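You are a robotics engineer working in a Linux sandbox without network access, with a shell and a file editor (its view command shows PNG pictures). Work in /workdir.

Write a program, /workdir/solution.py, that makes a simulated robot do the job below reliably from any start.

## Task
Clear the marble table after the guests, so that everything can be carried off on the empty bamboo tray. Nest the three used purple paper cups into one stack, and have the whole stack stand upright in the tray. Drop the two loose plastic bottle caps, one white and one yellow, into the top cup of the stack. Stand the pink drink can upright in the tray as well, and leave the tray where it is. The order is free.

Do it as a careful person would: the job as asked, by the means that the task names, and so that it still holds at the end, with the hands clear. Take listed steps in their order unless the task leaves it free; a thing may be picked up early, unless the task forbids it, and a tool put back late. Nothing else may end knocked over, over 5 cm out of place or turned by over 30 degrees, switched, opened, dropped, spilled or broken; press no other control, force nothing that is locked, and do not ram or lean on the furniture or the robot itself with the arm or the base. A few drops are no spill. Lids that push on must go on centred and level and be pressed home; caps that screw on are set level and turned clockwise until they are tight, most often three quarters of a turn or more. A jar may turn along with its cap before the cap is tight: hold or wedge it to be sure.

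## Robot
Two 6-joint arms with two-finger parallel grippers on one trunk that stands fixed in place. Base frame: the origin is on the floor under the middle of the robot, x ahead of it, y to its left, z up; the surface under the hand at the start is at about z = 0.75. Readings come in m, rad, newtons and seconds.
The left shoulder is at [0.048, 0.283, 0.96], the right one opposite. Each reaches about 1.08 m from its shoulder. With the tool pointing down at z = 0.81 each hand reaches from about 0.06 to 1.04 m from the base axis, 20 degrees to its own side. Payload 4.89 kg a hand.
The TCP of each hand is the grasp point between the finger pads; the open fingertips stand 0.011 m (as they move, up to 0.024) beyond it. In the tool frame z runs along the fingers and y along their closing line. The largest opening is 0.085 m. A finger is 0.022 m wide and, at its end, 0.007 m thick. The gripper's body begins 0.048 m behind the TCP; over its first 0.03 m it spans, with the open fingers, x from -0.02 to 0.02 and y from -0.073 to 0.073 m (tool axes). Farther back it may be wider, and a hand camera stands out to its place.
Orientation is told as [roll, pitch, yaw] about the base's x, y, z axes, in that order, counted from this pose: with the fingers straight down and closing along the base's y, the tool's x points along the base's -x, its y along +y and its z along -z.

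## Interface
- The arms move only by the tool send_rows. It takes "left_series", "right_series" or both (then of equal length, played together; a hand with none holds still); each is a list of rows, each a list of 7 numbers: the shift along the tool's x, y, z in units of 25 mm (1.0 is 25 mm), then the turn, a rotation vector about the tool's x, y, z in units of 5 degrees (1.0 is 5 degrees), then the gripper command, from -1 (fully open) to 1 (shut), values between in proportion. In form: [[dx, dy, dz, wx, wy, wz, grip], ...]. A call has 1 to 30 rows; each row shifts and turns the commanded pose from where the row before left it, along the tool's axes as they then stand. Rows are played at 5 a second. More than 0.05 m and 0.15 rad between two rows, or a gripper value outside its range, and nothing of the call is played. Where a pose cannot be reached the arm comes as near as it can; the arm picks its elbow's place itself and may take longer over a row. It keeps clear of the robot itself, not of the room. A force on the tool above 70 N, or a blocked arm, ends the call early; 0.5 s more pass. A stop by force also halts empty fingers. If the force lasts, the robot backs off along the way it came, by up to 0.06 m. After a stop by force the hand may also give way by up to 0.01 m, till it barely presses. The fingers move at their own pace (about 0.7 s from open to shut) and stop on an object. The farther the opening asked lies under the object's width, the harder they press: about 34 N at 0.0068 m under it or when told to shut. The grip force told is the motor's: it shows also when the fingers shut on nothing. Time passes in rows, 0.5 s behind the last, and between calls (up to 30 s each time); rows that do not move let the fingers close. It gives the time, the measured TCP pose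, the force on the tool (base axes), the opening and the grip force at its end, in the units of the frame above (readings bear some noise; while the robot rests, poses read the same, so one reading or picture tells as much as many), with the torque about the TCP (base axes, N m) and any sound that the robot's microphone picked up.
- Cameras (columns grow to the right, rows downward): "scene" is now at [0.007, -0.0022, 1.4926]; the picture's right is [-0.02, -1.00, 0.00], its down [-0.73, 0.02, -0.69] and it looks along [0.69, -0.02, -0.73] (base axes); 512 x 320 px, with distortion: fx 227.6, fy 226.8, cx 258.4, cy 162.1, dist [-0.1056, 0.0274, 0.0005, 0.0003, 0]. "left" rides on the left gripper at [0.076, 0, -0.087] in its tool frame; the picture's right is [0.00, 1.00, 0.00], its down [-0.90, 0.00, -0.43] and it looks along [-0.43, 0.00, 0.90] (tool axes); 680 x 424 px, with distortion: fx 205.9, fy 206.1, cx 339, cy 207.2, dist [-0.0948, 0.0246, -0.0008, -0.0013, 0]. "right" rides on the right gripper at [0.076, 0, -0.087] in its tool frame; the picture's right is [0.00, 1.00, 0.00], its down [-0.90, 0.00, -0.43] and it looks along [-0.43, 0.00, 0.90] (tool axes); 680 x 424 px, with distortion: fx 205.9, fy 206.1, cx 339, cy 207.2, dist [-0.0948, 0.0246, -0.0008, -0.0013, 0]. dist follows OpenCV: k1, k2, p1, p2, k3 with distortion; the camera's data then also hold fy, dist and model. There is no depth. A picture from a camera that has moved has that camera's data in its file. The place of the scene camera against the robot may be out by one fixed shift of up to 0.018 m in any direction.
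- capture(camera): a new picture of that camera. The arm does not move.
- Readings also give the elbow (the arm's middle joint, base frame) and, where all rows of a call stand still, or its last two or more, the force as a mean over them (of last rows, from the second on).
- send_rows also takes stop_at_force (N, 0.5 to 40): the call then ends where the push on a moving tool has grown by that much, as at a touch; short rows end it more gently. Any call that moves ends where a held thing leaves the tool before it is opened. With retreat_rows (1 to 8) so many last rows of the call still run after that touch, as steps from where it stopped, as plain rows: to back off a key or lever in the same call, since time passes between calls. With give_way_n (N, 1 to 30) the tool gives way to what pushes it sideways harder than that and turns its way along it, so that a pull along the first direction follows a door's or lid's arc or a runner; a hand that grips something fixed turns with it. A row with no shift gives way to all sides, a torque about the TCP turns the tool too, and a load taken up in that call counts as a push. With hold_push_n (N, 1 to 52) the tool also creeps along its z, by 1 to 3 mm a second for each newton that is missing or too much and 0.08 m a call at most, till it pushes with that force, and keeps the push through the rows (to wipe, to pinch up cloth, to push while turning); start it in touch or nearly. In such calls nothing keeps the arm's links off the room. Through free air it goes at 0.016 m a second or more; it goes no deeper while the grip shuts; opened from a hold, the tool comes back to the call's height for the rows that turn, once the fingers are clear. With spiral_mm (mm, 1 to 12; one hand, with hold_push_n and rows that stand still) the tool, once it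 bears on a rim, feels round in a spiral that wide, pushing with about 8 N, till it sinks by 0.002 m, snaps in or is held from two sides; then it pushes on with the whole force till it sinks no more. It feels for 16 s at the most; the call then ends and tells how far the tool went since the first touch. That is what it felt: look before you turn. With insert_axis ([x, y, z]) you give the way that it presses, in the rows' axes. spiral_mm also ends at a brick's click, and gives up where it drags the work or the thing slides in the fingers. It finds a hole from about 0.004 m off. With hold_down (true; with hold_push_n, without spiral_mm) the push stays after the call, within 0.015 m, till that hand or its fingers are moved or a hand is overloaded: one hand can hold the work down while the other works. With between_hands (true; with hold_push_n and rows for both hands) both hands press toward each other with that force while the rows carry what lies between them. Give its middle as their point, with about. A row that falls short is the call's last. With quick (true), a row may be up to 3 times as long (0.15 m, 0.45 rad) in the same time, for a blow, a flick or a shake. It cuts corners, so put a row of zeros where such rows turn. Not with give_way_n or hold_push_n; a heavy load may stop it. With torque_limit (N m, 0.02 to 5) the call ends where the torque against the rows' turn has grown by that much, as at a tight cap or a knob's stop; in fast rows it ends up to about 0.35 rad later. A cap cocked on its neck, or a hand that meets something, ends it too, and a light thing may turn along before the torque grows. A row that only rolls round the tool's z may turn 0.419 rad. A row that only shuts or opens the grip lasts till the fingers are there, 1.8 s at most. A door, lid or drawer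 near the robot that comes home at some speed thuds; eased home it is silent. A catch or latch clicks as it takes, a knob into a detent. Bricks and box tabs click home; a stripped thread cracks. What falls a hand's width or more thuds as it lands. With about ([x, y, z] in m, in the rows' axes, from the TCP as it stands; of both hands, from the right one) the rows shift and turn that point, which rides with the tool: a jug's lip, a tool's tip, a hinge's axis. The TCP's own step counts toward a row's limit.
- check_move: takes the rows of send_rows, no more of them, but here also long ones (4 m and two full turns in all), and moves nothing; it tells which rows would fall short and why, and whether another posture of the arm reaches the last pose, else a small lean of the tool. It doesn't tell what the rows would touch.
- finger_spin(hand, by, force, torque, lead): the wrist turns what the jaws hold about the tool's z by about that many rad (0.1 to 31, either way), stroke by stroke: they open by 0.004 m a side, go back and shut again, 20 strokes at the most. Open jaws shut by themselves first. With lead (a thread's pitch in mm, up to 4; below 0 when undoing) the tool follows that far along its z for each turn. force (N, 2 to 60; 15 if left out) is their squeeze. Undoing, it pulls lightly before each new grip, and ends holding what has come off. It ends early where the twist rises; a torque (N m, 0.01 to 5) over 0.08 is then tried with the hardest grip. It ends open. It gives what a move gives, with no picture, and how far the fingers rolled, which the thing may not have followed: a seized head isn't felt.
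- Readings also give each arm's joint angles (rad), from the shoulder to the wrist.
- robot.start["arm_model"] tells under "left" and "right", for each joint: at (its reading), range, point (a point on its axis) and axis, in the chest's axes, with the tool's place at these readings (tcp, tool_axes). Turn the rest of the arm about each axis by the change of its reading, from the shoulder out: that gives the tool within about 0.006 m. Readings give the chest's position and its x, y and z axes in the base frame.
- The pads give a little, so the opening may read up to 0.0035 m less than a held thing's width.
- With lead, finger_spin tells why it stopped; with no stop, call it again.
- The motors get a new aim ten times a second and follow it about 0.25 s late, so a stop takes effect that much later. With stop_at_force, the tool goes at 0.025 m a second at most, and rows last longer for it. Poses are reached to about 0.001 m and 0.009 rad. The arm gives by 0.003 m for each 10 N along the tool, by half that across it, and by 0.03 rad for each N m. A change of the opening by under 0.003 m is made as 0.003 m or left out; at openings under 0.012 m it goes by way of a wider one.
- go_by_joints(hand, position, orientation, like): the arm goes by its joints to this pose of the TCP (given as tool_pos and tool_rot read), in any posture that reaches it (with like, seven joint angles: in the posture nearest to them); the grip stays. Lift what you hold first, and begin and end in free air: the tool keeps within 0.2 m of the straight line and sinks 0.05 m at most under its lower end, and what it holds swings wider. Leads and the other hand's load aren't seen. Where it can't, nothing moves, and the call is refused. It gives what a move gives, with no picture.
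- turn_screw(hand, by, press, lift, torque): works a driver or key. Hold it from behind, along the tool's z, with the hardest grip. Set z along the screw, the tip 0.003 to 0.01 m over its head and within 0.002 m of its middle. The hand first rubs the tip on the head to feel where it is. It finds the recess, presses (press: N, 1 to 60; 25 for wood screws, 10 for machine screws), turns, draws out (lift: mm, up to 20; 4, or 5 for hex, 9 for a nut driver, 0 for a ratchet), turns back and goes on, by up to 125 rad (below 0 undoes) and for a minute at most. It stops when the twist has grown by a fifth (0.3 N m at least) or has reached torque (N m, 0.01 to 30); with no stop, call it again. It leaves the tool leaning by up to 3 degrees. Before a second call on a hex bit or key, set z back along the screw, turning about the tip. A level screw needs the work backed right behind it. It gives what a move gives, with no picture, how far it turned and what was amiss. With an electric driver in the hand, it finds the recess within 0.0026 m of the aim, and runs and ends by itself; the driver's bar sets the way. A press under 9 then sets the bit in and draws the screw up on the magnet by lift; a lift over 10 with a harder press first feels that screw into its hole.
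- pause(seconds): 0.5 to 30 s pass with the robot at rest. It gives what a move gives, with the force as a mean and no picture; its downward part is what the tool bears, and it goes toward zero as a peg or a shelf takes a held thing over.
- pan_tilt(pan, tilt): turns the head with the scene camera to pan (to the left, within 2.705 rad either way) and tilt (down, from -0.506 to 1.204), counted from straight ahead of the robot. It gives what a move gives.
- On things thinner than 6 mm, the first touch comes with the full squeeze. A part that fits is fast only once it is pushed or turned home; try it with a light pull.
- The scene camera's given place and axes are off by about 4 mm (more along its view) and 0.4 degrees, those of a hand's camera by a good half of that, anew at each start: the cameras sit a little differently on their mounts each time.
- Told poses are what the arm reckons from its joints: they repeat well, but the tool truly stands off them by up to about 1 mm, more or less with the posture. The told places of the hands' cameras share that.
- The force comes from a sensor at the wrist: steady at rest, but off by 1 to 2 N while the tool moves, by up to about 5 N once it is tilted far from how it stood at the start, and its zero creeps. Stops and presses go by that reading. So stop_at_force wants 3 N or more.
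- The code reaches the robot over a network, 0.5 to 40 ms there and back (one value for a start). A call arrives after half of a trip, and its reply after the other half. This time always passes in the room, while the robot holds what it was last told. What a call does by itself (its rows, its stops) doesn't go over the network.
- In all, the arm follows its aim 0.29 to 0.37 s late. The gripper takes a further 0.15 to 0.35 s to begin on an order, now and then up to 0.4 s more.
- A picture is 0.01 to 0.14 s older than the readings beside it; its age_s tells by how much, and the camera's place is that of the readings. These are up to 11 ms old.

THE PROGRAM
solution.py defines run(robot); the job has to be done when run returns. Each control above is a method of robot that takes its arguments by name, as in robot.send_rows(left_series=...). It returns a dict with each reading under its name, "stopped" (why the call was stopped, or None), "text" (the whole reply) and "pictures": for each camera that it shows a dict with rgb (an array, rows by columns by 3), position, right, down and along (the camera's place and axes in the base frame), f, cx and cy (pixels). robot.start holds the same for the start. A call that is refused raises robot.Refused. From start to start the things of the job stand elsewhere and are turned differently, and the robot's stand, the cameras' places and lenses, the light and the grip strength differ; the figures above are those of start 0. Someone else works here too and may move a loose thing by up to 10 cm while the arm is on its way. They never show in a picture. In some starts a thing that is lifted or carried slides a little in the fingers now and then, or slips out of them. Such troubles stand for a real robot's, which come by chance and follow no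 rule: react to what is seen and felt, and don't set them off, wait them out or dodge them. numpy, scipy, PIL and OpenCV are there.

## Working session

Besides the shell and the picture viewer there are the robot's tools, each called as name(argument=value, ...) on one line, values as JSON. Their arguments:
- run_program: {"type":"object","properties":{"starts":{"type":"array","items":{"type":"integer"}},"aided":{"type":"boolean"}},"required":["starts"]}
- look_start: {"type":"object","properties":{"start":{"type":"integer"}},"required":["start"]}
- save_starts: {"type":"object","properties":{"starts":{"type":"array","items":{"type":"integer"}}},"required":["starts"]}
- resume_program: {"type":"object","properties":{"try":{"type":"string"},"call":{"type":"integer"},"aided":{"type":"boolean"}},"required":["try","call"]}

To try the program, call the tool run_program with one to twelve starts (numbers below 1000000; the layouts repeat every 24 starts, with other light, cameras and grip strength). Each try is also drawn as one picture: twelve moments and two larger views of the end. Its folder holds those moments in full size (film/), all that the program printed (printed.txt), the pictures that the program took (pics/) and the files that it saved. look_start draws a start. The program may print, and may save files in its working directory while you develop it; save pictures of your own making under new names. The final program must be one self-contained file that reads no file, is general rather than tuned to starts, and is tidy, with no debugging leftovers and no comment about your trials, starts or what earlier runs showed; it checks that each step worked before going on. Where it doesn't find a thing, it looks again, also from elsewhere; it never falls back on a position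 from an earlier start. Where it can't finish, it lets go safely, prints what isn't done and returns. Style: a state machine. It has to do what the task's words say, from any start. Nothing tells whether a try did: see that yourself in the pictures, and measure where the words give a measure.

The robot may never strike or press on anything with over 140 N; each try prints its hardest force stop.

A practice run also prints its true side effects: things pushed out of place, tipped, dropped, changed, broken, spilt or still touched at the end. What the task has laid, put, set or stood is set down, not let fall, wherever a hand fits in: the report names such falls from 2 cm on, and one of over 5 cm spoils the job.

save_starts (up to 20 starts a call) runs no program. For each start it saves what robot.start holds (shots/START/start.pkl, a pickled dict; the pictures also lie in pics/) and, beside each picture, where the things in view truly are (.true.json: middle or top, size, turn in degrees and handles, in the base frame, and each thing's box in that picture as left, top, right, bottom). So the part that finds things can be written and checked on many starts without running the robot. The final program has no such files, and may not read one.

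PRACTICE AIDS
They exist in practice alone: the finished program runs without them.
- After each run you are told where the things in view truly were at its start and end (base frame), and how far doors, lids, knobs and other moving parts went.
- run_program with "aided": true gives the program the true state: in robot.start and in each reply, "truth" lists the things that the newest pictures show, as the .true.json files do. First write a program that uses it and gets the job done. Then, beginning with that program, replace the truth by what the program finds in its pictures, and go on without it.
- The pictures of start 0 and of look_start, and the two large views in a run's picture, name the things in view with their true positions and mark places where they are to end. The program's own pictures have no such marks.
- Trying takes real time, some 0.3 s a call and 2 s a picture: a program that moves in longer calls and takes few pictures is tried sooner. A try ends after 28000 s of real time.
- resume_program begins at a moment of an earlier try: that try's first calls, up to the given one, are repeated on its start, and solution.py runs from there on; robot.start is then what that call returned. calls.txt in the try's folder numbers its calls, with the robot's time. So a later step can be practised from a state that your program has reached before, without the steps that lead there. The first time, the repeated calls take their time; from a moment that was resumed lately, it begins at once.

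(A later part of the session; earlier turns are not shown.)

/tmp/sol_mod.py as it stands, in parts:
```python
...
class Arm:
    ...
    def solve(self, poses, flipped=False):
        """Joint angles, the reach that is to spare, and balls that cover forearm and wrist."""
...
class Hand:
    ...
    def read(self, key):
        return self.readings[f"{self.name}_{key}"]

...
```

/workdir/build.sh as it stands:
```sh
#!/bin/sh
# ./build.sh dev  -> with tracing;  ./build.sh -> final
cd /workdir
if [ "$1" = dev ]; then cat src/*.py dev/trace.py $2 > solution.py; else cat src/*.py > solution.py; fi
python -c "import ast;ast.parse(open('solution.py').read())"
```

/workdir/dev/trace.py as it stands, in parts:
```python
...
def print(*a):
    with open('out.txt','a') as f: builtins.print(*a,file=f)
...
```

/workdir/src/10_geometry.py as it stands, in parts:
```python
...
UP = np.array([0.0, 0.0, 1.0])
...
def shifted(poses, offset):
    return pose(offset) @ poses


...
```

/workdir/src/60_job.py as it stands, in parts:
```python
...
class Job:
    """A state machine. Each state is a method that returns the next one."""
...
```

```bash
cd /workdir && python dev/inside.py 021 && cat runs/021_start1120/printed.txt && awk '{print $1,$2,$4}' runs/021_start1120/calls.txt | awk '{printf "%s:%s:%s ",$1,$2,substr($3,1,1)}' | cut -c1-4200
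```

```text
24
Setback: the left arm stopped: stopped in row 8 (left hand): the held thing left the tool; the commanded pose is now the measured one
Setback: the left arm stopped: stopped in row 12 (left hand): the held thing left the tool; the commanded pose is now the measured one
Done.
1:1.1:p 2:2.8:s 3:4.3:s 4:4.4:c 5:4.4:c 6:4.4:c 7:7.8:s 8:10.2:s 9:10.2:c 10:15.1:s 11:15.1:c 12:20.1:s 13:25.1:s 14:25.1:c 15:29.9:s 16:29.9:c 17:36.2:s 18:38.8:s 19:38.9:c 20:38.9:c 21:38.9:c 22:42.5:s 23:44.7:s 24:44.7:c 25:46.6:s 26:46.6:c 27:48.6:s 28:50.0:s 29:51.6:s 30:51.7:c 31:51.9:c 32:54.0:s 33:54.0:c 34:56.5:s 35:57.9:s 36:59.7:s 37:62.1:s 38:64.7:s 39:64.7:c 40:64.7:c 41:64.8:c 42:68.5:s 43:70.7:s 44:70.7:c 45:72.6:s 46:72.6:c 47:74.7:s 48:75.9:s 49:77.5:s 50:77.5:c 51:78.9:s 52:78.9:c 53:80.9:s 54:80.9:c 55:83.5:s 56:83.5:c 57:83.7:c 58:86.8:s 59:86.8:c 60:87.0:c 61:87.0:c 62:87.1:c 63:88.0:s 64:88.0:c 65:88.2:c 66:88.3:c 67:88.3:c 68:95.1:s 69:96.1:s 70:97.3:s 71:98.8:s 72:101.2:s 73:103.8:s 74:103.9:c 75:103.9:c 76:103.9:c 77:109.3:s 78:112.5:s 79:112.6:c 80:114.4:s 81:114.4:c 82:116.7:s 83:117.8:s 84:119.5:s 85:119.5:c 86:121.4:s 87:121.4:c 88:123.7:s 89:123.7:c 90:126.2:s 91:126.2:c 92:126.3:c 93:126.3:c 94:126.4:c 95:128.7:s 96:128.7:c 97:128.8:c 98:128.8:c 99:128.9:c 100:133.4:s 101:133.5:c 102:134.8:s 103:136.6:s 104:140.3:s 105:142.9:s 106:143.0:c 107:143.0:c 108:143.0:c 109:147.2:s 110:150.8:s 111:150.8:c 112:152.6:s 113:152.7:c 114:155.1:s 115:157.6:s 116:159.1:s 117:159.2:c 118:159.4:c 119:161.8:s 120:161.8:c 121:162.0:c 122:163.8:s 123:163.8:c 124:164.0:c 125:166.3:s 126:166.4:c 127:166.6:c 128:167.5:c 129:167.6:c 130:167.6:c 131:169.3:s 132:169.3:c 133:169.5:c 134:172.1:s 135:172.1:c 136:172.3:c 137:174.4:s 138:174.5:c 139:174.7:c 140:175.7:c 141:175.7:c 142:175.7:c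 143:177.4:s 144:177.4:c 145:177.6:c 146:178.6:c 147:178.7:c 148:178.7:c 149:181.8:s 150:181.8:c 151:182.0:c 152:184.4:s 153:186.2:s 154:190.2:s 155:192.8:s 156:192.8:c 157:192.8:c 158:192.9:c 159:196.6:s 160:200.6:s 161:200.7:c 162:202.5:s 163:202.5:c 164:205.0:s 165:206.4:s 166:208.0:s 167:208.0:c 168:208.2:c 169:210.8:s 170:210.8:c 171:211.1:c 172:214.7:s 173:214.7:c 174:214.9:c 175:218.5:s 176:218.5:c 177:218.7:c 178:219.7:c 179:219.8:c 180:219.8:c 181:221.8:s 182:221.8:c 183:222.0:c 184:223.1:c 185:223.1:c 186:223.1:c 187:226.6:s 188:226.6:c 189:226.8:c 190:229.2:s 191:229.2:c 192:229.4:c 193:229.5:c 194:229.5:c 195:230.5:s 196:230.6:c 197:230.8:c 198:230.8:c 199:230.9:c 200:234.1:s 201:234.1:c 202:235.7:s 203:237.5:s 204:242.7:s 205:245.3:s 206:245.3:c 207:245.4:c 208:245.4:c 209:248.8:s 210:250.8:s 211:250.8:c 212:252.7:s 213:252.7:c 214:254.8:s 215:256.2:s 216:257.8:s 217:257.8:c 218:258.1:c 219:260.5:s 220:260.5:c 221:262.6:s 222:262.6:c 223:265.2:s 224:265.2:c 225:265.5:c 226:265.5:c 227:265.6:c 228:267.9:s 229:268.0:c 230:268.2:c 231:268.2:c 232:268.3:c 233:275.1:s 234:276.5:s 235:277.7:s 236:279.3:s 237:281.9:s 238:284.5:s 239:284.5:c 240:284.5:c 241:284.5:c 242:287.6:s 243:290.2:s 244:290.2:c 245:292.1:s 246:292.1:c 247:293.9:s 248:295.3:s 249:296.9:s 250:298.1:s 251:299.9:s 252:302.5:s 253:302.5:c 254:302.5:c 255:302.6:c 256:304.9:s 257:305.0:c 258:305.0:c 259:305.0:c 260:306.6:s 261:307.8:s 262:309.4:s 263:310.8:s 264:310.8:c 265:313.5:s 266:316.1:s 267:316.1:c 268:316.1:c 269:316.2:c 270:319.3:s 271:321.9:s 272:321.9:c 273:323.7:s 274:323.7:c 275:325.6:s 276:326.9:s 277:328.5:s 278:329.8:s 279:331.8:s 280:333.9:s 281:336.5:s 282:336.5:c 283:336.5:c 284:336.6:c 285:338.9:s 286:339.0:c 287:339.0:c 288:339.0:c 289:340.6:s 290:341.8:s 291:343.4:s 292:345.8:s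 293:345.8:c 294:348.9:s 295:351.4:s 296:351.5:c 297:351.5:c 298:351.5:c 299:354.7:s 300:356.6:s 301:360.8:g 302:364.8:s 303:364.8:c 304:366.7:s 305:366.7:c 306:369.1:s 307:370.4:s 308:371.9:s 309:372.0:c 310:373.6:s 311:373.6:c 312:376.2:s 313:376.2:c 314:379.0:s 315:379.1:c 316:379.3:c 317:379.3:c 318:379.3:c 319:381.4:s 320:381.4:c 321:381.6:c 322:381.6:c 323:381.7:c 324:383.6:s 325:383.7:c 326:383.9:c 327:383.9:c 328:383.9:c 329:388.5:s 330:388.5:c 331:389.9:s 332:391.7:s 333:395.1:s 334:399.3:g 335:401.1:s 336:403.7:s 337:403.7:c 338:403.8:c 339:403.8:c 340:404.2:c 341:404.3:c 342:404.3:c 
```

View /workdir/v/a.png

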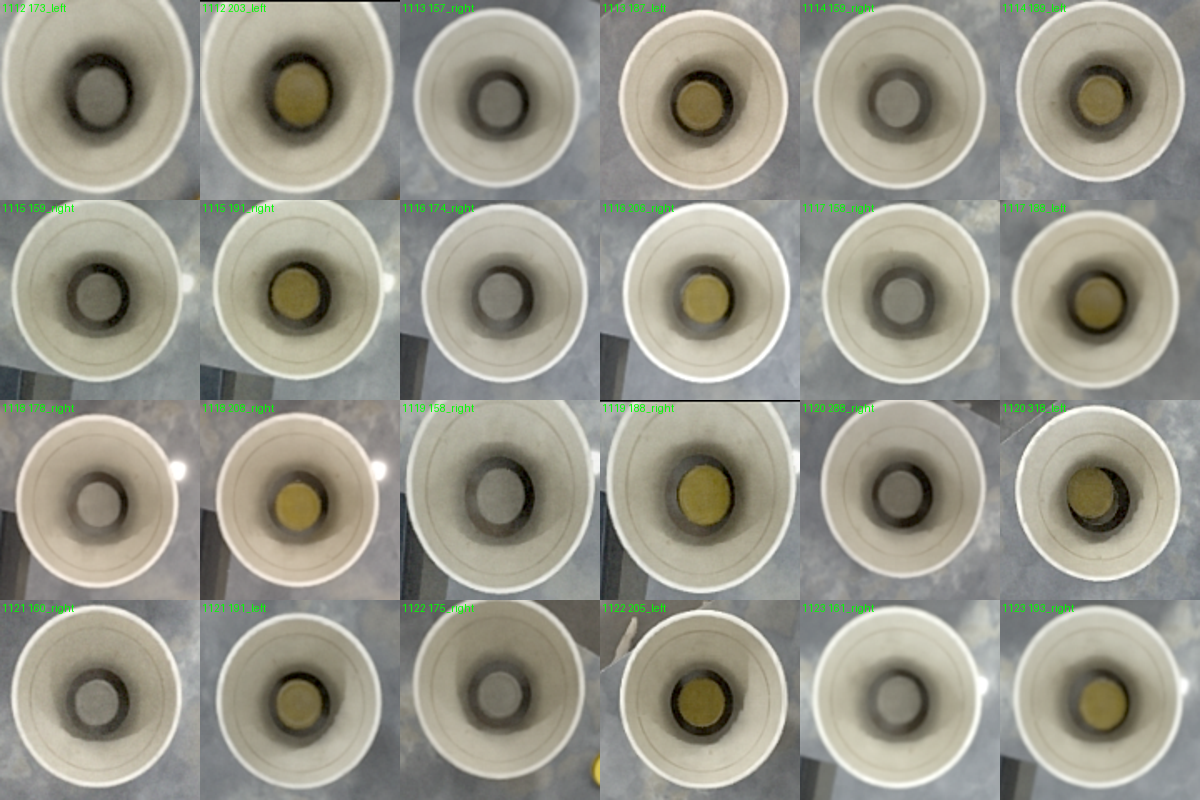

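View /workdir/runs/021_start1120/film.png

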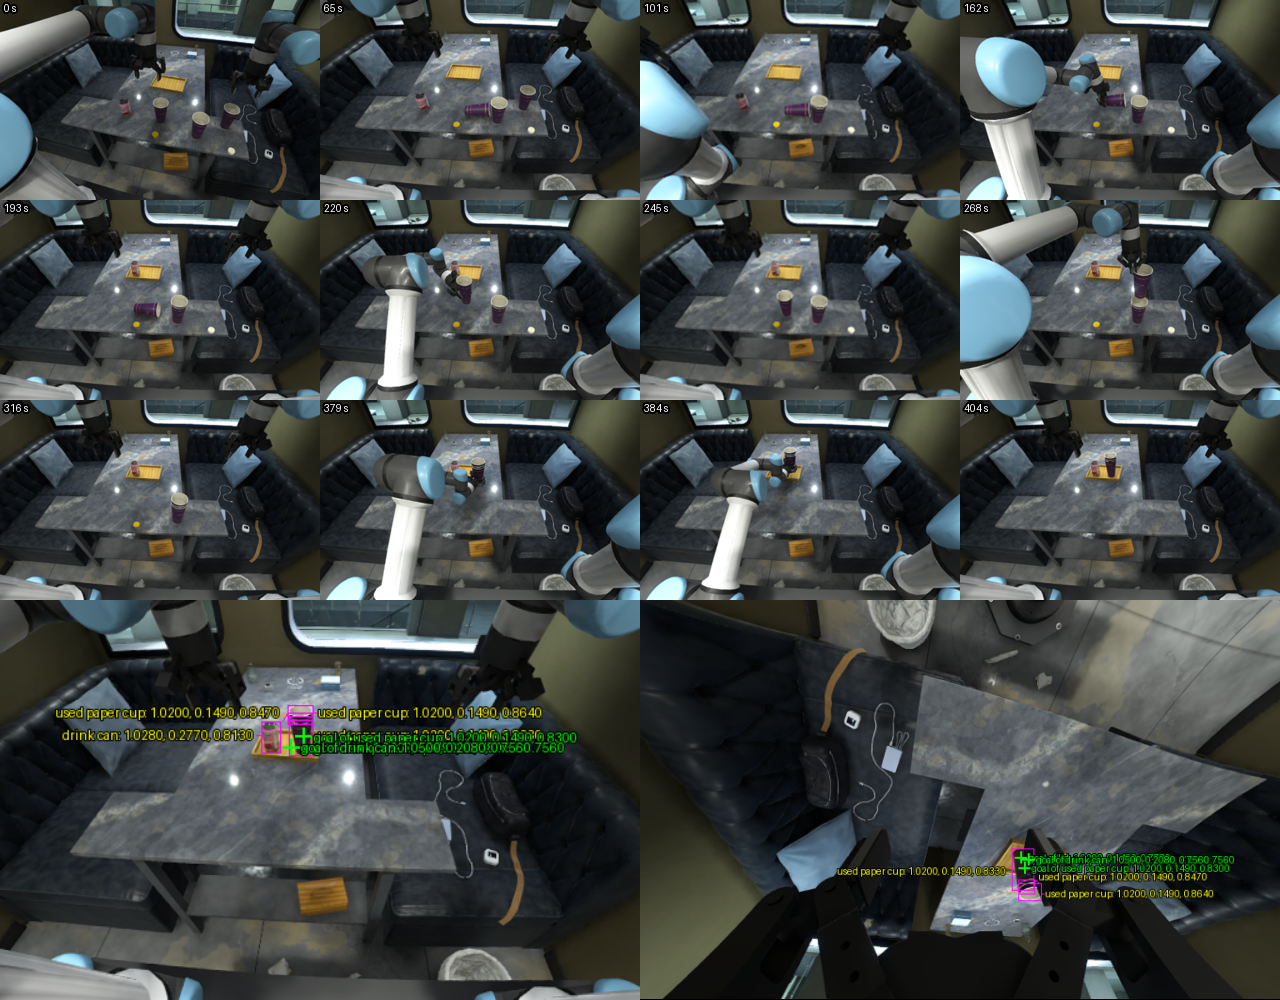

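run_program(starts=[2012,2013,2014,2015,2016,2017,2018,2019,2020,2021,2022,2023])

```text
start 2012: the program ran to its end; ended at 282 s after 220 calls; force stops 0; side effects: none; picture: runs/022_start2012/film.png
truly, at the start (base frame, m): used paper cup middle [0.763, 0.112, 0.827], turned 135.0 degrees; used paper cup middle [0.673, -0.353, 0.827], turned 110.0 degrees; cup far top [0.763, 0.112, 0.759], turned 135.0 degrees; used paper cup middle [0.659, -0.051, 0.827], turned -178.0 degrees; bamboo tray top [1.028, 0.231, 0.756], turned -35.0 degrees; lid middle [0.549, -0.3, 0.757], turned -90.0 degrees; cup right top [0.673, -0.353, 0.759], turned 110.0 degrees; lid middle [0.569, 0.14, 0.757], turned -90.0 degrees; drink can middle [0.64, 0.482, 0.807], turned 59.0 degrees
truly, at the end (base frame, m): used paper cup middle [0.983, 0.295, 0.849], turned 146.0 degrees; cup near top [0.983, 0.295, 0.765], turned -164.0 degrees; used paper cup middle [0.983, 0.295, 0.865], turned 167.0 degrees; cup far top [0.983, 0.295, 0.781], turned 146.0 degrees; used paper cup middle [0.983, 0.295, 0.833], turned -164.0 degrees; bamboo tray top [1.028, 0.231, 0.756], turned -35.0 degrees; cup right top [0.983, 0.295, 0.797], turned 167.0 degrees; drink can middle [1.022, 0.199, 0.813], turned 15.0 degrees
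Done.

start 2013: the program ran to its end; ended at 310 s after 234 calls; force stops 0; side effects: none; picture: runs/022_start2013/film.png
truly, at the start (base frame, m): used paper cup middle [0.637, 0.086, 0.827], turned -11.0 degrees; cup near top [0.643, -0.121, 0.759], turned -93.0 degrees; used paper cup middle [0.628, -0.347, 0.827], turned 126.0 degrees; cup far top [0.637, 0.086, 0.759], turned -11.0 degrees; used paper cup middle [0.643, -0.121, 0.827], turned -93.0 degrees; bamboo tray top [1.062, 0.284, 0.756], turned -109.0 degrees; lid middle [0.54, -0.239, 0.757], turned -90.0 degrees; cup right top [0.628, -0.347, 0.759], turned 126.0 degrees; lid middle [0.56, 0.201, 0.757], turned -90.0 degrees; drink can middle [0.583, 0.436, 0.807], turned 75.0 degrees
truly, at the end (base frame, m): used paper cup middle [1.054, 0.359, 0.85], turned 15.0 degrees; cup near top [1.054, 0.359, 0.765], turned -78.0 degrees; used paper cup middle [1.054, 0.359, 0.868], turned -175.0 degrees; cup far top [1.054, 0.359, 0.781], turned 15.0 degrees; used paper cup middle [1.054, 0.359, 0.833], turned -78.0 degrees; bamboo tray top [1.062, 0.284, 0.756], turned -109.0 degrees; cup right top [1.054, 0.359, 0.799], turned -175.0 degrees; drink can middle [1.01, 0.226, 0.813], turned 24.0 degrees
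Setback: the left arm stopped: stopped in row 9 (left hand): the held thing left the tool; the commanded pose is now the measured one
Done.

start 2014: the program ran to its end; ended at 270 s after 208 calls; force stops 0; side effects: none; picture: runs/022_start2014/film.png
truly, at the start (base frame, m): used paper cup middle [0.648, 0.094, 0.827], turned -143.0 degrees; used paper cup middle [0.658, -0.309, 0.827], turned 14.0 degrees; cup far top [0.648, 0.094, 0.759], turned -143.0 degrees; used paper cup middle [0.565, -0.065, 0.827], turned -166.0 degrees; bamboo tray top [0.976, 0.028, 0.756], turned -109.0 degrees; lid middle [0.503, -0.3, 0.757], turned -90.0 degrees; cup right top [0.658, -0.309, 0.759], turned 14.0 degrees; lid middle [0.523, 0.14, 0.757], turned -90.0 degrees; drink can middle [0.709, 0.401, 0.807], turned -28.0 degrees
truly, at the end (base frame, m): used paper cup middle [0.929, -0.008, 0.851], turned -127.0 degrees; cup near top [0.929, -0.008, 0.765], turned -150.0 degrees; used paper cup middle [0.929, -0.008, 0.864], turned 71.0 degrees; cup far top [0.929, -0.008, 0.782], turned -127.0 degrees; used paper cup middle [0.929, -0.008, 0.833], turned -150.0 degrees; bamboo tray top [0.976, 0.028, 0.756], turned -109.0 degrees; cup right top [0.929, -0.008, 0.795], turned 71.0 degrees; drink can middle [0.966, 0.104, 0.813], turned -58.0 degrees
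Done.

start 2015: the program ran to its end; ended at 277 s after 209 calls; force stops 0; side effects: none; picture: runs/022_start2015/film.png
truly, at the start (base frame, m): used paper cup middle [0.718, 0.042, 0.827], turned -98.0 degrees; cup near top [0.738, -0.147, 0.759], turned 20.0 degrees; used paper cup middle [0.582, -0.191, 0.827], turned -170.0 degrees; cup far top [0.718, 0.042, 0.759], turned -98.0 degrees; used paper cup middle [0.738, -0.147, 0.827], turned 20.0 degrees; bamboo tray top [0.945, 0.2, 0.756], turned 8.0 degrees; lid middle [0.541, -0.35, 0.757], turned -90.0 degrees; cup right top [0.582, -0.191, 0.759], turned -170.0 degrees; lid middle [0.561, 0.09, 0.757], turned -90.0 degrees; drink can middle [0.664, 0.192, 0.807], turned 4.0 degrees
truly, at the end (base frame, m): used paper cup middle [0.878, 0.158, 0.847], turned -69.0 degrees; cup near top [0.878, 0.158, 0.765], turned 21.0 degrees; used paper cup middle [0.878, 0.158, 0.864], turned 160.0 degrees; cup far top [0.878, 0.158, 0.778], turned -69.0 degrees; used paper cup middle [0.878, 0.158, 0.833], turned 21.0 degrees; bamboo tray top [0.945, 0.2, 0.756], turned 8.0 degrees; cup right top [0.878, 0.158, 0.795], turned 160.0 degrees; drink can middle [0.941, 0.228, 0.813], turned 5.0 degrees
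Done.

start 2016: the program ran to its end; ended at 270 s after 210 calls; force stops 0; side effects: none; picture: runs/022_start2016/film.png
truly, at the start (base frame, m): used paper cup middle [0.681, 0.085, 0.827], turned -107.0 degrees; used paper cup middle [0.644, -0.323, 0.827], turned -50.0 degrees; cup far top [0.681, 0.085, 0.759], turned -107.0 degrees; used paper cup middle [0.564, -0.11, 0.827], turned -110.0 degrees; bamboo tray top [0.971, 0.087, 0.756], turned -34.0 degrees; lid middle [0.54, -0.36, 0.757], turned -90.0 degrees; cup right top [0.644, -0.323, 0.759], turned -50.0 degrees; lid middle [0.56, 0.08, 0.757], turned -90.0 degrees; drink can middle [0.69, 0.204, 0.807], turned 118.0 degrees
truly, at the end (base frame, m): used paper cup middle [0.969, 0.047, 0.847], turned -64.0 degrees; cup near top [0.969, 0.047, 0.765], turned -82.0 degrees; used paper cup middle [0.969, 0.047, 0.86], turned 26.0 degrees; cup far top [0.969, 0.047, 0.778], turned -64.0 degrees; used paper cup middle [0.969, 0.047, 0.833], turned -82.0 degrees; bamboo tray top [0.971, 0.087, 0.756], turned -34.0 degrees; cup right top [0.969, 0.047, 0.792], turned 26.0 degrees; drink can middle [0.923, 0.141, 0.813], turned 119.0 degrees
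Done.

start 2017: the program ran to its end; ended at 280 s after 209 calls; force stops 0; side effects: none; picture: runs/022_start2017/film.png
truly, at the start (base frame, m): used paper cup middle [0.602, 0.078, 0.827], turned 131.0 degrees; cup near top [0.627, -0.102, 0.759], turned -19.0 degrees; used paper cup middle [0.746, -0.27, 0.827], turned -30.0 degrees; used paper cup middle [0.627, -0.102, 0.827], turned -19.0 degrees; bamboo tray top [0.866, 0.21, 0.756], turned 83.0 degrees; lid middle [0.547, -0.25, 0.757], turned -90.0 degrees; cup right top [0.746, -0.27, 0.759], turned -30.0 degrees; lid middle [0.567, 0.19, 0.757], turned -90.0 degrees; drink can middle [0.597, 0.382, 0.807], turned -30.0 degrees
truly, at the end (base frame, m): used paper cup middle [0.825, 0.143, 0.847], turned 129.0 degrees; cup near top [0.825, 0.143, 0.765], turned -33.0 degrees; used paper cup middle [0.825, 0.143, 0.861], turned -50.0 degrees; cup far top [0.825, 0.143, 0.778], turned 129.0 degrees; used paper cup middle [0.825, 0.143, 0.833], turned -33.0 degrees; bamboo tray top [0.866, 0.21, 0.756], turned 83.0 degrees; cup right top [0.825, 0.143, 0.792], turned -50.0 degrees; drink can middle [0.841, 0.283, 0.813], turned -60.0 degrees
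Done.

start 2018: the program ran to its end; ended at 311 s after 226 calls; force stops 0; side effects: none; picture: runs/022_start2018/film.png
truly, at the start (base frame, m): used paper cup middle [0.401, -0.039, 0.827], turned 158.0 degrees; used paper cup middle [0.549, -0.352, 0.827], turned 37.0 degrees; cup far top [0.401, -0.039, 0.759], turned 158.0 degrees; used paper cup middle [0.52, -0.204, 0.827], turned -35.0 degrees; bamboo tray top [0.965, 0.041, 0.756], turned -22.0 degrees; lid middle [0.39, -0.351, 0.757], turned -90.0 degrees; cup right top [0.549, -0.352, 0.759], turned 37.0 degrees; lid middle [0.41, 0.089, 0.757], turned -90.0 degrees; drink can middle [0.36, 0.331, 0.807], turned -52.0 degrees
truly, at the end (base frame, m): used paper cup middle [0.909, 0.095, 0.847], turned 139.0 degrees; cup near top [0.909, 0.095, 0.765], turned -4.0 degrees; used paper cup middle [0.909, 0.095, 0.864], turned 99.0 degrees; cup far top [0.909, 0.095, 0.778], turned 139.0 degrees; used paper cup middle [0.909, 0.095, 0.833], turned -4.0 degrees; bamboo tray top [0.965, 0.041, 0.756], turned -22.0 degrees; cup right top [0.909, 0.094, 0.795], turned 99.0 degrees; drink can middle [0.95, 0.012, 0.813], turned -82.0 degrees
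Done.

start 2019: the program ran to its end; ended at 276 s after 217 calls; force stops 0; side effects: none; picture: runs/022_start2019/film.png
truly, at the start (base frame, m): used paper cup middle [0.694, 0.217, 0.827], turned -68.0 degrees; cup near top [0.656, -0.196, 0.759], turned 72.0 degrees; used paper cup middle [0.591, -0.338, 0.827], turned -152.0 degrees; cup far top [0.694, 0.217, 0.759], turned -68.0 degrees; used paper cup middle [0.656, -0.196, 0.827], turned 72.0 degrees; bamboo tray top [0.965, 0.105, 0.756], turned 50.0 degrees; lid middle [0.496, -0.35, 0.757], turned -90.0 degrees; cup right top [0.591, -0.338, 0.759], turned -152.0 degrees; lid middle [0.516, 0.09, 0.757], turned -90.0 degrees; drink can middle [0.508, 0.248, 0.807], turned 51.0 degrees
truly, at the end (base frame, m): used paper cup middle [0.984, 0.177, 0.86], turned -53.0 degrees; cup near top [0.984, 0.177, 0.765], turned 72.0 degrees; used paper cup middle [0.984, 0.177, 0.847], turned -126.0 degrees; cup far top [0.984, 0.177, 0.792], turned -53.0 degrees; used paper cup middle [0.984, 0.177, 0.833], turned 72.0 degrees; bamboo tray top [0.965, 0.105, 0.756], turned 50.0 degrees; cup right top [0.984, 0.177, 0.778], turned -126.0 degrees; drink can middle [0.907, 0.075, 0.813], turned -6.0 degrees
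Done.

start 2020: the program ran to its end; ended at 347 s after 281 calls; force stops 0; side effects: none; picture: runs/022_start2020/film.png
truly, at the start (base frame, m): used paper cup middle [0.617, 0.22, 0.827], turned -125.0 degrees; cup near top [0.605, -0.103, 0.759], turned 140.0 degrees; used paper cup middle [0.688, -0.289, 0.827], turned -110.0 degrees; cup far top [0.617, 0.22, 0.759], turned -125.0 degrees; used paper cup middle [0.605, -0.103, 0.827], turned 140.0 degrees; bamboo tray top [0.988, 0.044, 0.756], turned 24.0 degrees; lid middle [0.497, -0.25, 0.757], turned -90.0 degrees; cup right top [0.688, -0.289, 0.759], turned -110.0 degrees; lid middle [0.517, 0.19, 0.757], turned -90.0 degrees; drink can middle [0.551, 0.523, 0.807], turned 77.0 degrees
truly, at the end (base frame, m): used paper cup middle [0.934, -0.016, 0.847], turned -155.0 degrees; cup near top [0.934, -0.016, 0.765], turned 150.0 degrees; used paper cup middle [0.934, -0.016, 0.86], turned -65.0 degrees; cup far top [0.934, -0.016, 0.778], turned -155.0 degrees; used paper cup middle [0.934, -0.016, 0.833], turned 150.0 degrees; bamboo tray top [0.988, 0.044, 0.756], turned 24.0 degrees; cup right top [0.934, -0.016, 0.792], turned -65.0 degrees; drink can middle [0.985, 0.075, 0.813], turned -13.0 degrees
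Setback: the cup has slid toward the fingertips
Setback: the cup has slid toward the fingertips
Done.

start 2021: the program ran to its end; ended at 280 s after 211 calls; force stops 0; side effects: none; picture: runs/022_start2021/film.png
truly, at the start (base frame, m): used paper cup middle [0.563, 0.113, 0.827], turned 166.0 degrees; used paper cup middle [0.536, -0.239, 0.827], turned 31.0 degrees; cup far top [0.563, 0.113, 0.759], turned 166.0 degrees; used paper cup middle [0.621, -0.069, 0.827], turned -59.0 degrees; bamboo tray top [1.006, -0.048, 0.756], turned 128.0 degrees; lid middle [0.44, -0.313, 0.757], turned -90.0 degrees; cup right top [0.536, -0.239, 0.759], turned 31.0 degrees; lid middle [0.46, 0.127, 0.757], turned -90.0 degrees; drink can middle [0.597, 0.328, 0.807], turned 81.0 degrees
truly, at the end (base frame, m): used paper cup middle [1.017, -0.114, 0.85], turned 179.0 degrees; cup near top [1.017, -0.114, 0.765], turned -59.0 degrees; used paper cup middle [1.017, -0.114, 0.863], turned 16.0 degrees; cup far top [1.017, -0.114, 0.781], turned 179.0 degrees; used paper cup middle [1.017, -0.114, 0.833], turned -59.0 degrees; bamboo tray top [1.006, -0.048, 0.756], turned 128.0 degrees; cup right top [1.017, -0.114, 0.795], turned 16.0 degrees; drink can middle [0.938, -0.01, 0.813], turned 21.0 degrees
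Done.

start 2022: the program ran to its end; ended at 290 s after 212 calls; force stops 0; side effects: none; picture: runs/022_start2022/film.png
truly, at the start (base frame, m): used paper cup middle [0.713, 0.123, 0.827], turned 19.0 degrees; cup near top [0.69, -0.088, 0.759], turned 174.0 degrees; used paper cup middle [0.656, -0.311, 0.827], turned 70.0 degrees; cup far top [0.713, 0.123, 0.759], turned 19.0 degrees; used paper cup middle [0.69, -0.088, 0.827], turned 174.0 degrees; bamboo tray top [1.008, -0.031, 0.756], turned 139.0 degrees; lid middle [0.515, -0.35, 0.757], turned -90.0 degrees; cup right top [0.656, -0.311, 0.759], turned 70.0 degrees; lid middle [0.535, 0.09, 0.757], turned -90.0 degrees; drink can middle [0.745, 0.29, 0.807], turned -30.0 degrees
truly, at the end (base frame, m): used paper cup middle [1.037, -0.101, 0.847], turned 45.0 degrees; cup near top [1.037, -0.101, 0.765], turned -171.0 degrees; used paper cup middle [1.037, -0.101, 0.864], turned 129.0 degrees; cup far top [1.037, -0.101, 0.778], turned 45.0 degrees; used paper cup middle [1.037, -0.101, 0.833], turned -171.0 degrees; bamboo tray top [1.008, -0.031, 0.756], turned 139.0 degrees; cup right top [1.037, -0.101, 0.796], turned 129.0 degrees; drink can middle [0.932, -0.01, 0.813], turned -60.0 degrees
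Done.

start 2023: the program ran to its end; ended at 133 s after 94 calls; force stops 0; side effects: cup far tipped; picture: runs/022_start2023/film.png
truly, at the start (base frame, m): used paper cup middle [0.724, 0.023, 0.827], turned -59.0 degrees; cup near top [0.673, -0.124, 0.759], turned -126.0 degrees; used paper cup middle [0.67, -0.33, 0.827], turned 15.0 degrees; cup far top [0.724, 0.023, 0.759], turned -59.0 degrees; used paper cup middle [0.673, -0.124, 0.827], turned -126.0 degrees; bamboo tray top [0.842, 0.23, 0.756], turned 179.0 degrees; lid middle [0.54, -0.338, 0.757], turned -90.0 degrees; cup right top [0.67, -0.33, 0.759], turned 15.0 degrees; lid middle [0.56, 0.102, 0.757], turned -90.0 degrees; drink can middle [0.611, 0.205, 0.807], turned 76.0 degrees
truly, at the end (base frame, m): used paper cup middle [0.763, -0.108, 0.787], turned -147.0 degrees; cup near top [0.673, -0.124, 0.759], turned -127.0 degrees; used paper cup middle [0.67, -0.33, 0.827], turned 15.0 degrees; cup far top [0.806, -0.161, 0.779], turned -147.0 degrees; used paper cup middle [0.673, -0.124, 0.827], turned -127.0 degrees; bamboo tray top [0.842, 0.23, 0.756], turned 179.0 degrees; lid middle [0.54, -0.338, 0.757], turned -90.0 degrees; cup right top [0.67, -0.33, 0.759], turned 15.0 degrees; lid middle [0.56, 0.102, 0.757], turned -90.0 degrees; drink can middle [0.611, 0.205, 0.807], turned 76.0 degrees
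Setback: the left arm stopped: stopped in row 8 (left hand): the held thing left the tool; the commanded pose is now the measured one
Setback: the cup slipped out of the fingers
Setback: the right hand has no clear way
Setback: the right hand has no clear way
Setback: the right hand has no clear way
Setback: the right hand has no clear way
Setback: the right hand has no clear way
Setback: the right hand has no clear way
Setback: the right hand has no clear way
Setback: the right hand has no clear way
Setback: the right hand has no clear way
Setback: the right hand has no clear way
Setback: the right hand has no clear way
Setback: the right hand has no clear way
Setback: the right hand has no clear way
Setback: the right hand has no clear way
Setback: the right hand has no clear way
Setback: the right hand has no clear way
Not done: the cups are not in one stack; the white cap is not in the top cup; the yellow cap is not in the top cup; a cup does not stand in the tray; a cup does not stand in the tray; a cup does not stand in the tray; a can does not stand in the tray
```

```bash
cd /workdir && cmp solution.py dev/final_v1.py; awk '{printf "%s:%s:%s ",$1,$2,substr($4,1,1)}' runs/022_start2023/calls.txt; echo; ls runs/022_start2023/pics | grep png | tail -42 | tr '\n' ' '; echo; cat dev/vis.py
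```

```text
1:1.1:p 2:2.9:s 3:4.5:s 4:4.6:c 5:4.6:c 6:4.7:c 7:8.1:s 8:10.7:s 9:10.7:c 10:15.5:s 11:15.5:c 12:20.5:s 13:25.6:s 14:25.6:c 15:30.4:s 16:30.4:c 17:37.4:s 18:40.0:s 19:40.0:c 20:40.1:c 21:40.1:c 22:43.8:s 23:46.4:s 24:46.5:c 25:48.3:s 26:48.4:c 27:50.4:s 28:51.9:s 29:53.5:s 30:53.5:c 31:54.9:s 32:54.9:c 33:56.7:s 34:56.8:c 35:58.9:s 36:60.1:s 37:62.0:s 38:64.4:s 39:67.0:s 40:67.0:c 41:67.0:c 42:67.1:c 43:71.5:s 44:76.0:s 45:76.0:c 46:77.9:s 47:77.9:c 48:80.0:s 49:81.4:s 50:83.0:s 51:83.0:c 52:83.2:c 53:85.9:s 54:85.9:c 55:88.5:s 56:88.6:c 57:91.2:s 58:91.2:c 59:91.5:c 60:93.7:s 61:93.7:c 62:94.0:c 63:94.0:c 64:94.0:c 65:96.0:s 66:96.0:c 67:96.3:c 68:96.3:c 69:96.4:c 70:99.7:s 71:99.8:c 72:101.2:s 73:102.8:s 74:107.6:s 75:110.2:s 76:110.2:c 77:110.3:c 78:110.3:c 79:114.0:s 80:117.0:s 81:117.0:c 82:118.9:s 83:118.9:c 84:121.0:s 85:122.2:s 86:123.8:s 87:123.8:c 88:125.2:s 89:125.3:c 90:127.1:s 91:127.1:c 92:129.5:s 93:130.9:s 94:132.7:s 
005_right.png 006_scene.png 010_left.png 012_left.png 017_right.png 019_right.png 023_left.png 024_right.png 025_scene.png 029_left.png 031_left.png 036_left.png 038_left.png 040_left.png 048_left.png 049_right.png 050_scene.png 054_right.png 056_right.png 061_right.png 062_scene.png 064_right.png 067_right.png 069_right.png 070_scene.png 072_right.png 073_left.png 074_right.png 075_scene.png 077_right.png 078_left.png 079_right.png 080_scene.png 082_right.png 089_left.png 090_right.png 091_scene.png 095_right.png 097_right.png 102_right.png 104_right.png 106_right.png 
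from lib import *
S=load()
from dataclasses import replace
def truth_models(truth):
    """models from a truth list (upright things only exact)"""
    out=[]; cups=[]
    for t in truth:
        if t['name']=='bamboo tray' and 'top' in t: out.append(S.Tray(np.array(t['top'][:2]),np.radians(t['yaw'])))
        if 'centre' not in t or t['name'] not in ('used paper cup','lid','drink can'): continue
        k={'used paper cup':'cup','lid':'cap','drink can':'can'}[t['name']]
        th=S.Thing(k,np.array(t['centre'],float)); th.foot[2]-=th.height/2-0.0005; th.tilt=t['tilt']
        if k=='cap': th.colour='white' if th.foot[1]<-0.12 else 'yellow'
        (cups if k=='cup' else out).append(th)
    st=[]
    for c in sorted(cups,key=lambda c:c.foot[2]):
        for s in st:
            if np.linalg.norm(s.foot[:2]-c.foot[:2])<0.02 and c.foot[2]-s.foot[2]<0.04: s.extra=c.foot[2]-s.foot[2]; break
        else: st.append(c)
    return st+out
def tool_of(e): return S.pose(e['tp'],S.Rotation.from_euler('xyz',e['tr']).as_matrix()@S.TOOL_DOWN)
def gains_of(view):
    g=np.array(list(S.itertools.product(np.arange(0.5,0.9,0.02),np.arange(-0.1,0.36,0.02),[0.75])))
    px=view.project(g); return S.MARBLE_GREY/np.median(S.lookup(view.rgb,px)[view.shows(px)],0)
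def mkview(f,j,e,mount=None,gains=None):
    v=S.make_view(e['cam'],picture(f,j),np.zeros(6) if mount is None else mount); v.rgb*=np.float32(1 if gains is None else gains)
    if e['cam']!='scene': v.hide_gripper(tool_of(e),e['gap'])
    return v
def draw(view,models,scale=2,reach=0.003,box=None,mask=True):
    im=np.clip(view.rgb,0,255).astype(np.uint8).copy()
    if mask: im[cv2.Canny(view.hidden,50,100)>0]=(0,120,255)
    im=cv2.resize(im,None,fx=scale,fy=scale,interpolation=cv2.INTER_CUBIC)
    for m in models:
        bl=[o for o in models if o is not m and isinstance(o,S.Thing)]
        E=S.Edges(m,view,reach,bl); px=view.project(S.outline_of(m,view.eye).points[E.shown])
        for p,s in zip(px,E.strength*(1-E.miss**2)):
            cv2.circle(im,tuple(np.round(((p+0.5)*scale-0.5)*16).astype(int)),20,(int(255*(1-s)),int(255*s),0),-1,cv2.LINE_AA,4)
    return im[:,:,::-1]
def crop(view,models,m,size=340,rad=None,reach=0.003):
    c=m.middle if isinstance(m,S.Thing) else np.array([*m.centre,0.76])
    o=S.outline_of(m,view.eye); px=np.clip(view.project(o.points),0,np.array(view.rgb.shape[1::-1])); lo,hi=px.min(0),px.max(0); u=(lo+hi)/2; r=max(hi-lo)/2*1.15+6
    sc=min(size/(2*r),8); im=draw(view,models,sc,reach)
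    return cv2.resize(cv2.getRectSubPix(np.ascontiguousarray(im),(int(2*r*sc),int(2*r*sc)),tuple((u+0.5)*sc)),(size,size))
def sheet(ims,n,path='/workdir/v/a.png'):
    ims=list(ims)
    while len(ims)%n: ims.append(np.zeros_like(ims[0]))
    cv2.imwrite(path,np.vstack([np.hstack(ims[i:i+n]) for i in range(0,len(ims),n)]))
def calibrate_truth(L):
    """mounts from true positions"""
    mounts={}; gains={}
    first=[x for x in L[:12] if x[2]['tag'] in('calib','survey','begin')]
    allm=truth_models({(t['name'],tuple(t.get('centre',t.get('top')))):t for x in first for t in x[2]['truth']}.values())
    for c in ('left','right','scene'):
        vs=[mkview(*x) for x in first if x[2]['cam']==c]
        gains[c]=np.median([gains_of(v) for v in vs],0)
        vs=[mkview(*x,gains=gains[c]) for x in first if x[2]['cam']==c]
        ms=[m for m in allm if isinstance(m,S.Thing) and m.kind!='can']
        sp=[0.003]*3+[0.005]*3 if c!='scene' else [0.012]*3+[0.008]*3
        def build(x):
            vv=[replace(v,mount=x) for v in vs]; return [(m,v) for m in ms for v in vv]
        mounts[c]=S.fit(build,sp,(0.02 if c=='scene' else 0.008,0.008,0.005,0.003,0.003))
    return mounts,gains
import ast,re
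class Replay:
    """Views exactly as the program had them."""
    def __init__(s,run):
        s.dir='/workdir/runs/'+run; s.L=list(run_pics(s.dir)); s.D={x[2]['n']:x for x in s.L}
        s.out=open(s.dir+'/out.txt').read()
        s.readings=dict(start(0)); s.start=s.readings
        s.hands=[S.Hand(s,h,s.readings) for h in S.HANDS]; s.eyes=S.Eyes(s,s.hands)
        for x in s.L[:3]: s.view(x[2]['n'])
        m=re.search(r'mounts (\{.*\})',s.out)
        s.eyes.mounts={k:np.array(v)/1000 for k,v in ast.literal_eval(m.group(1)).items()}
    def capture(s,camera): return {'pictures':{camera:picture(*s.cur[:2])}}
    def view(s,n):
        s.cur=s.D[n]; e=s.cur[2]
        for h,v in e['hands'].items():
            for k,a in zip(('tool_pos','tool_rot','finger_gap','joint angles'),v): s.readings[h+'_'+k]=a
        return s.eyes.look(e['cam'])
```

View /workdir/runs/022_start2023/film.png

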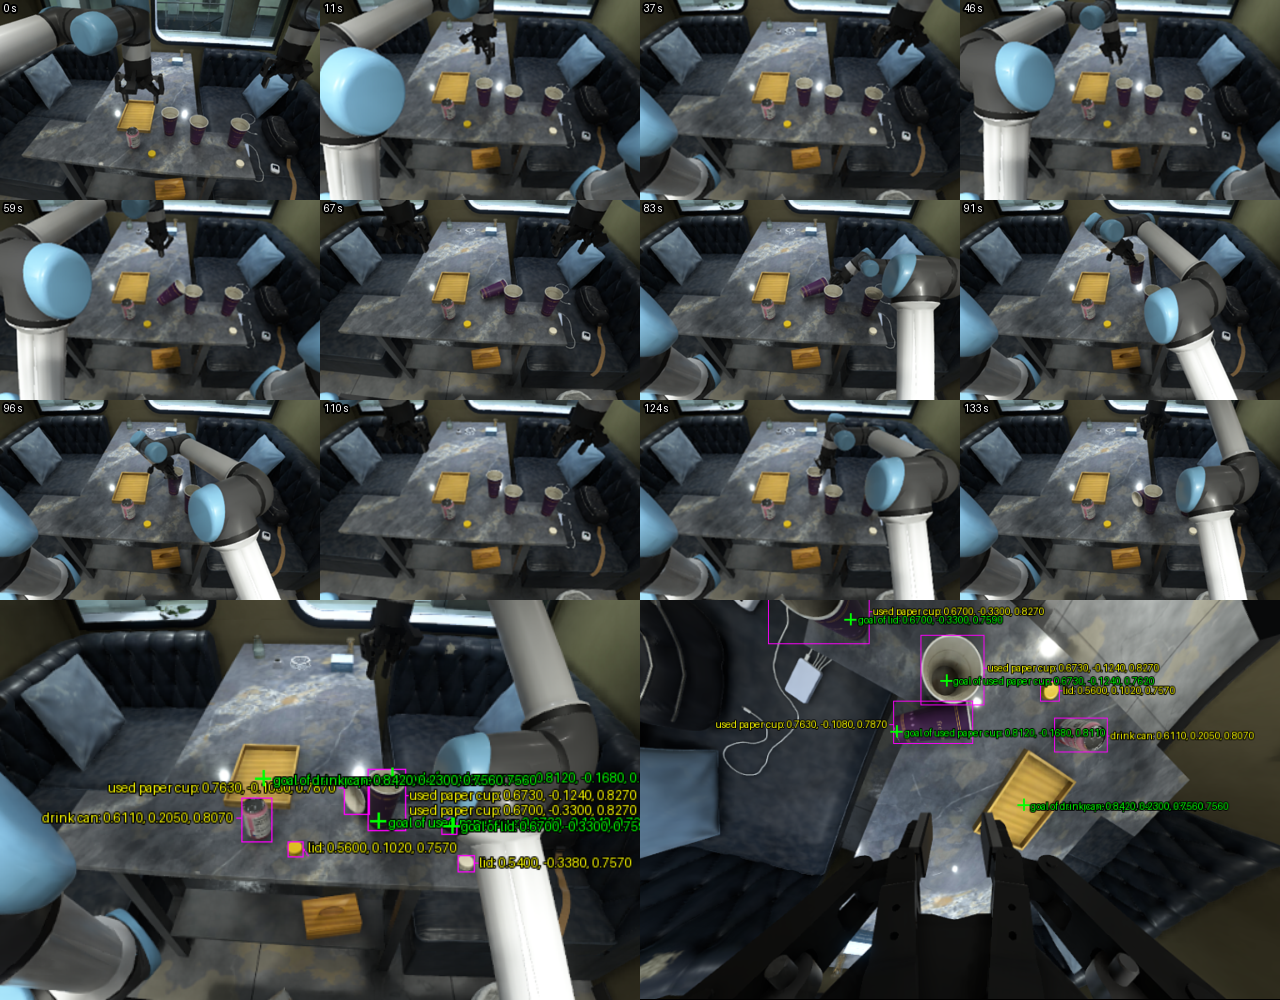

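```bash
cd /workdir && cat > dev/probe.py <<'EOF'

def run(robot):
    import builtins
    job=Job(robot); h=job.hands[1]
    j,spare,_=h.arm.solve(h.aim,False)
    builtins.print('pos',np.round(h.aim[:3,3],4),'rot',h.read('tool_rot'),'joints read',h.joints,'solved',np.round(j,3),'spare',spare,'gap',h.gap)
    for rise in (0,0.08): builtins.print(rise,h.arm.solve(shifted(h.aim,rise*UP),False)[1])
EOF
./build.sh dev dev/probe.py
```

```text
(no output)
```

resume_program(try="022_start2023", call=94)

```text
start 2023: the program ran to its end; ended at 133 s after 0 calls; force stops 0; side effects: cup far tipped; picture: runs/023_start2023/film.png
truly, at the start (base frame, m): used paper cup middle [0.724, 0.023, 0.827], turned -59.0 degrees; cup near top [0.673, -0.124, 0.759], turned -126.0 degrees; used paper cup middle [0.67, -0.33, 0.827], turned 15.0 degrees; cup far top [0.724, 0.023, 0.759], turned -59.0 degrees; used paper cup middle [0.673, -0.124, 0.827], turned -126.0 degrees; bamboo tray top [0.842, 0.23, 0.756], turned 179.0 degrees; lid middle [0.54, -0.338, 0.757], turned -90.0 degrees; cup right top [0.67, -0.33, 0.759], turned 15.0 degrees; lid middle [0.56, 0.102, 0.757], turned -90.0 degrees; drink can middle [0.611, 0.205, 0.807], turned 76.0 degrees
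truly, at the end (base frame, m): used paper cup middle [0.763, -0.108, 0.787], turned -147.0 degrees; cup near top [0.673, -0.124, 0.759], turned -127.0 degrees; used paper cup middle [0.67, -0.33, 0.827], turned 15.0 degrees; cup far top [0.806, -0.161, 0.779], turned -147.0 degrees; used paper cup middle [0.673, -0.124, 0.827], turned -127.0 degrees; bamboo tray top [0.842, 0.23, 0.756], turned 179.0 degrees; lid middle [0.54, -0.338, 0.757], turned -90.0 degrees; cup right top [0.67, -0.33, 0.759], turned 15.0 degrees; lid middle [0.56, 0.102, 0.757], turned -90.0 degrees; drink can middle [0.611, 0.205, 0.807], turned 76.0 degrees
pos [ 0.7928 -0.0864  1.1431] rot [0.143, -0.005, 0.52] joints read [ 0.218  1.012  0.019  0.993  1.433 -0.305] solved [ 0.217  1.003  0.039  1.004  1.433 -0.306] spare 0.0001540876690910853 gap 0.034
0 0.0001540876690910853
0.08 -0.044318561385473854
```

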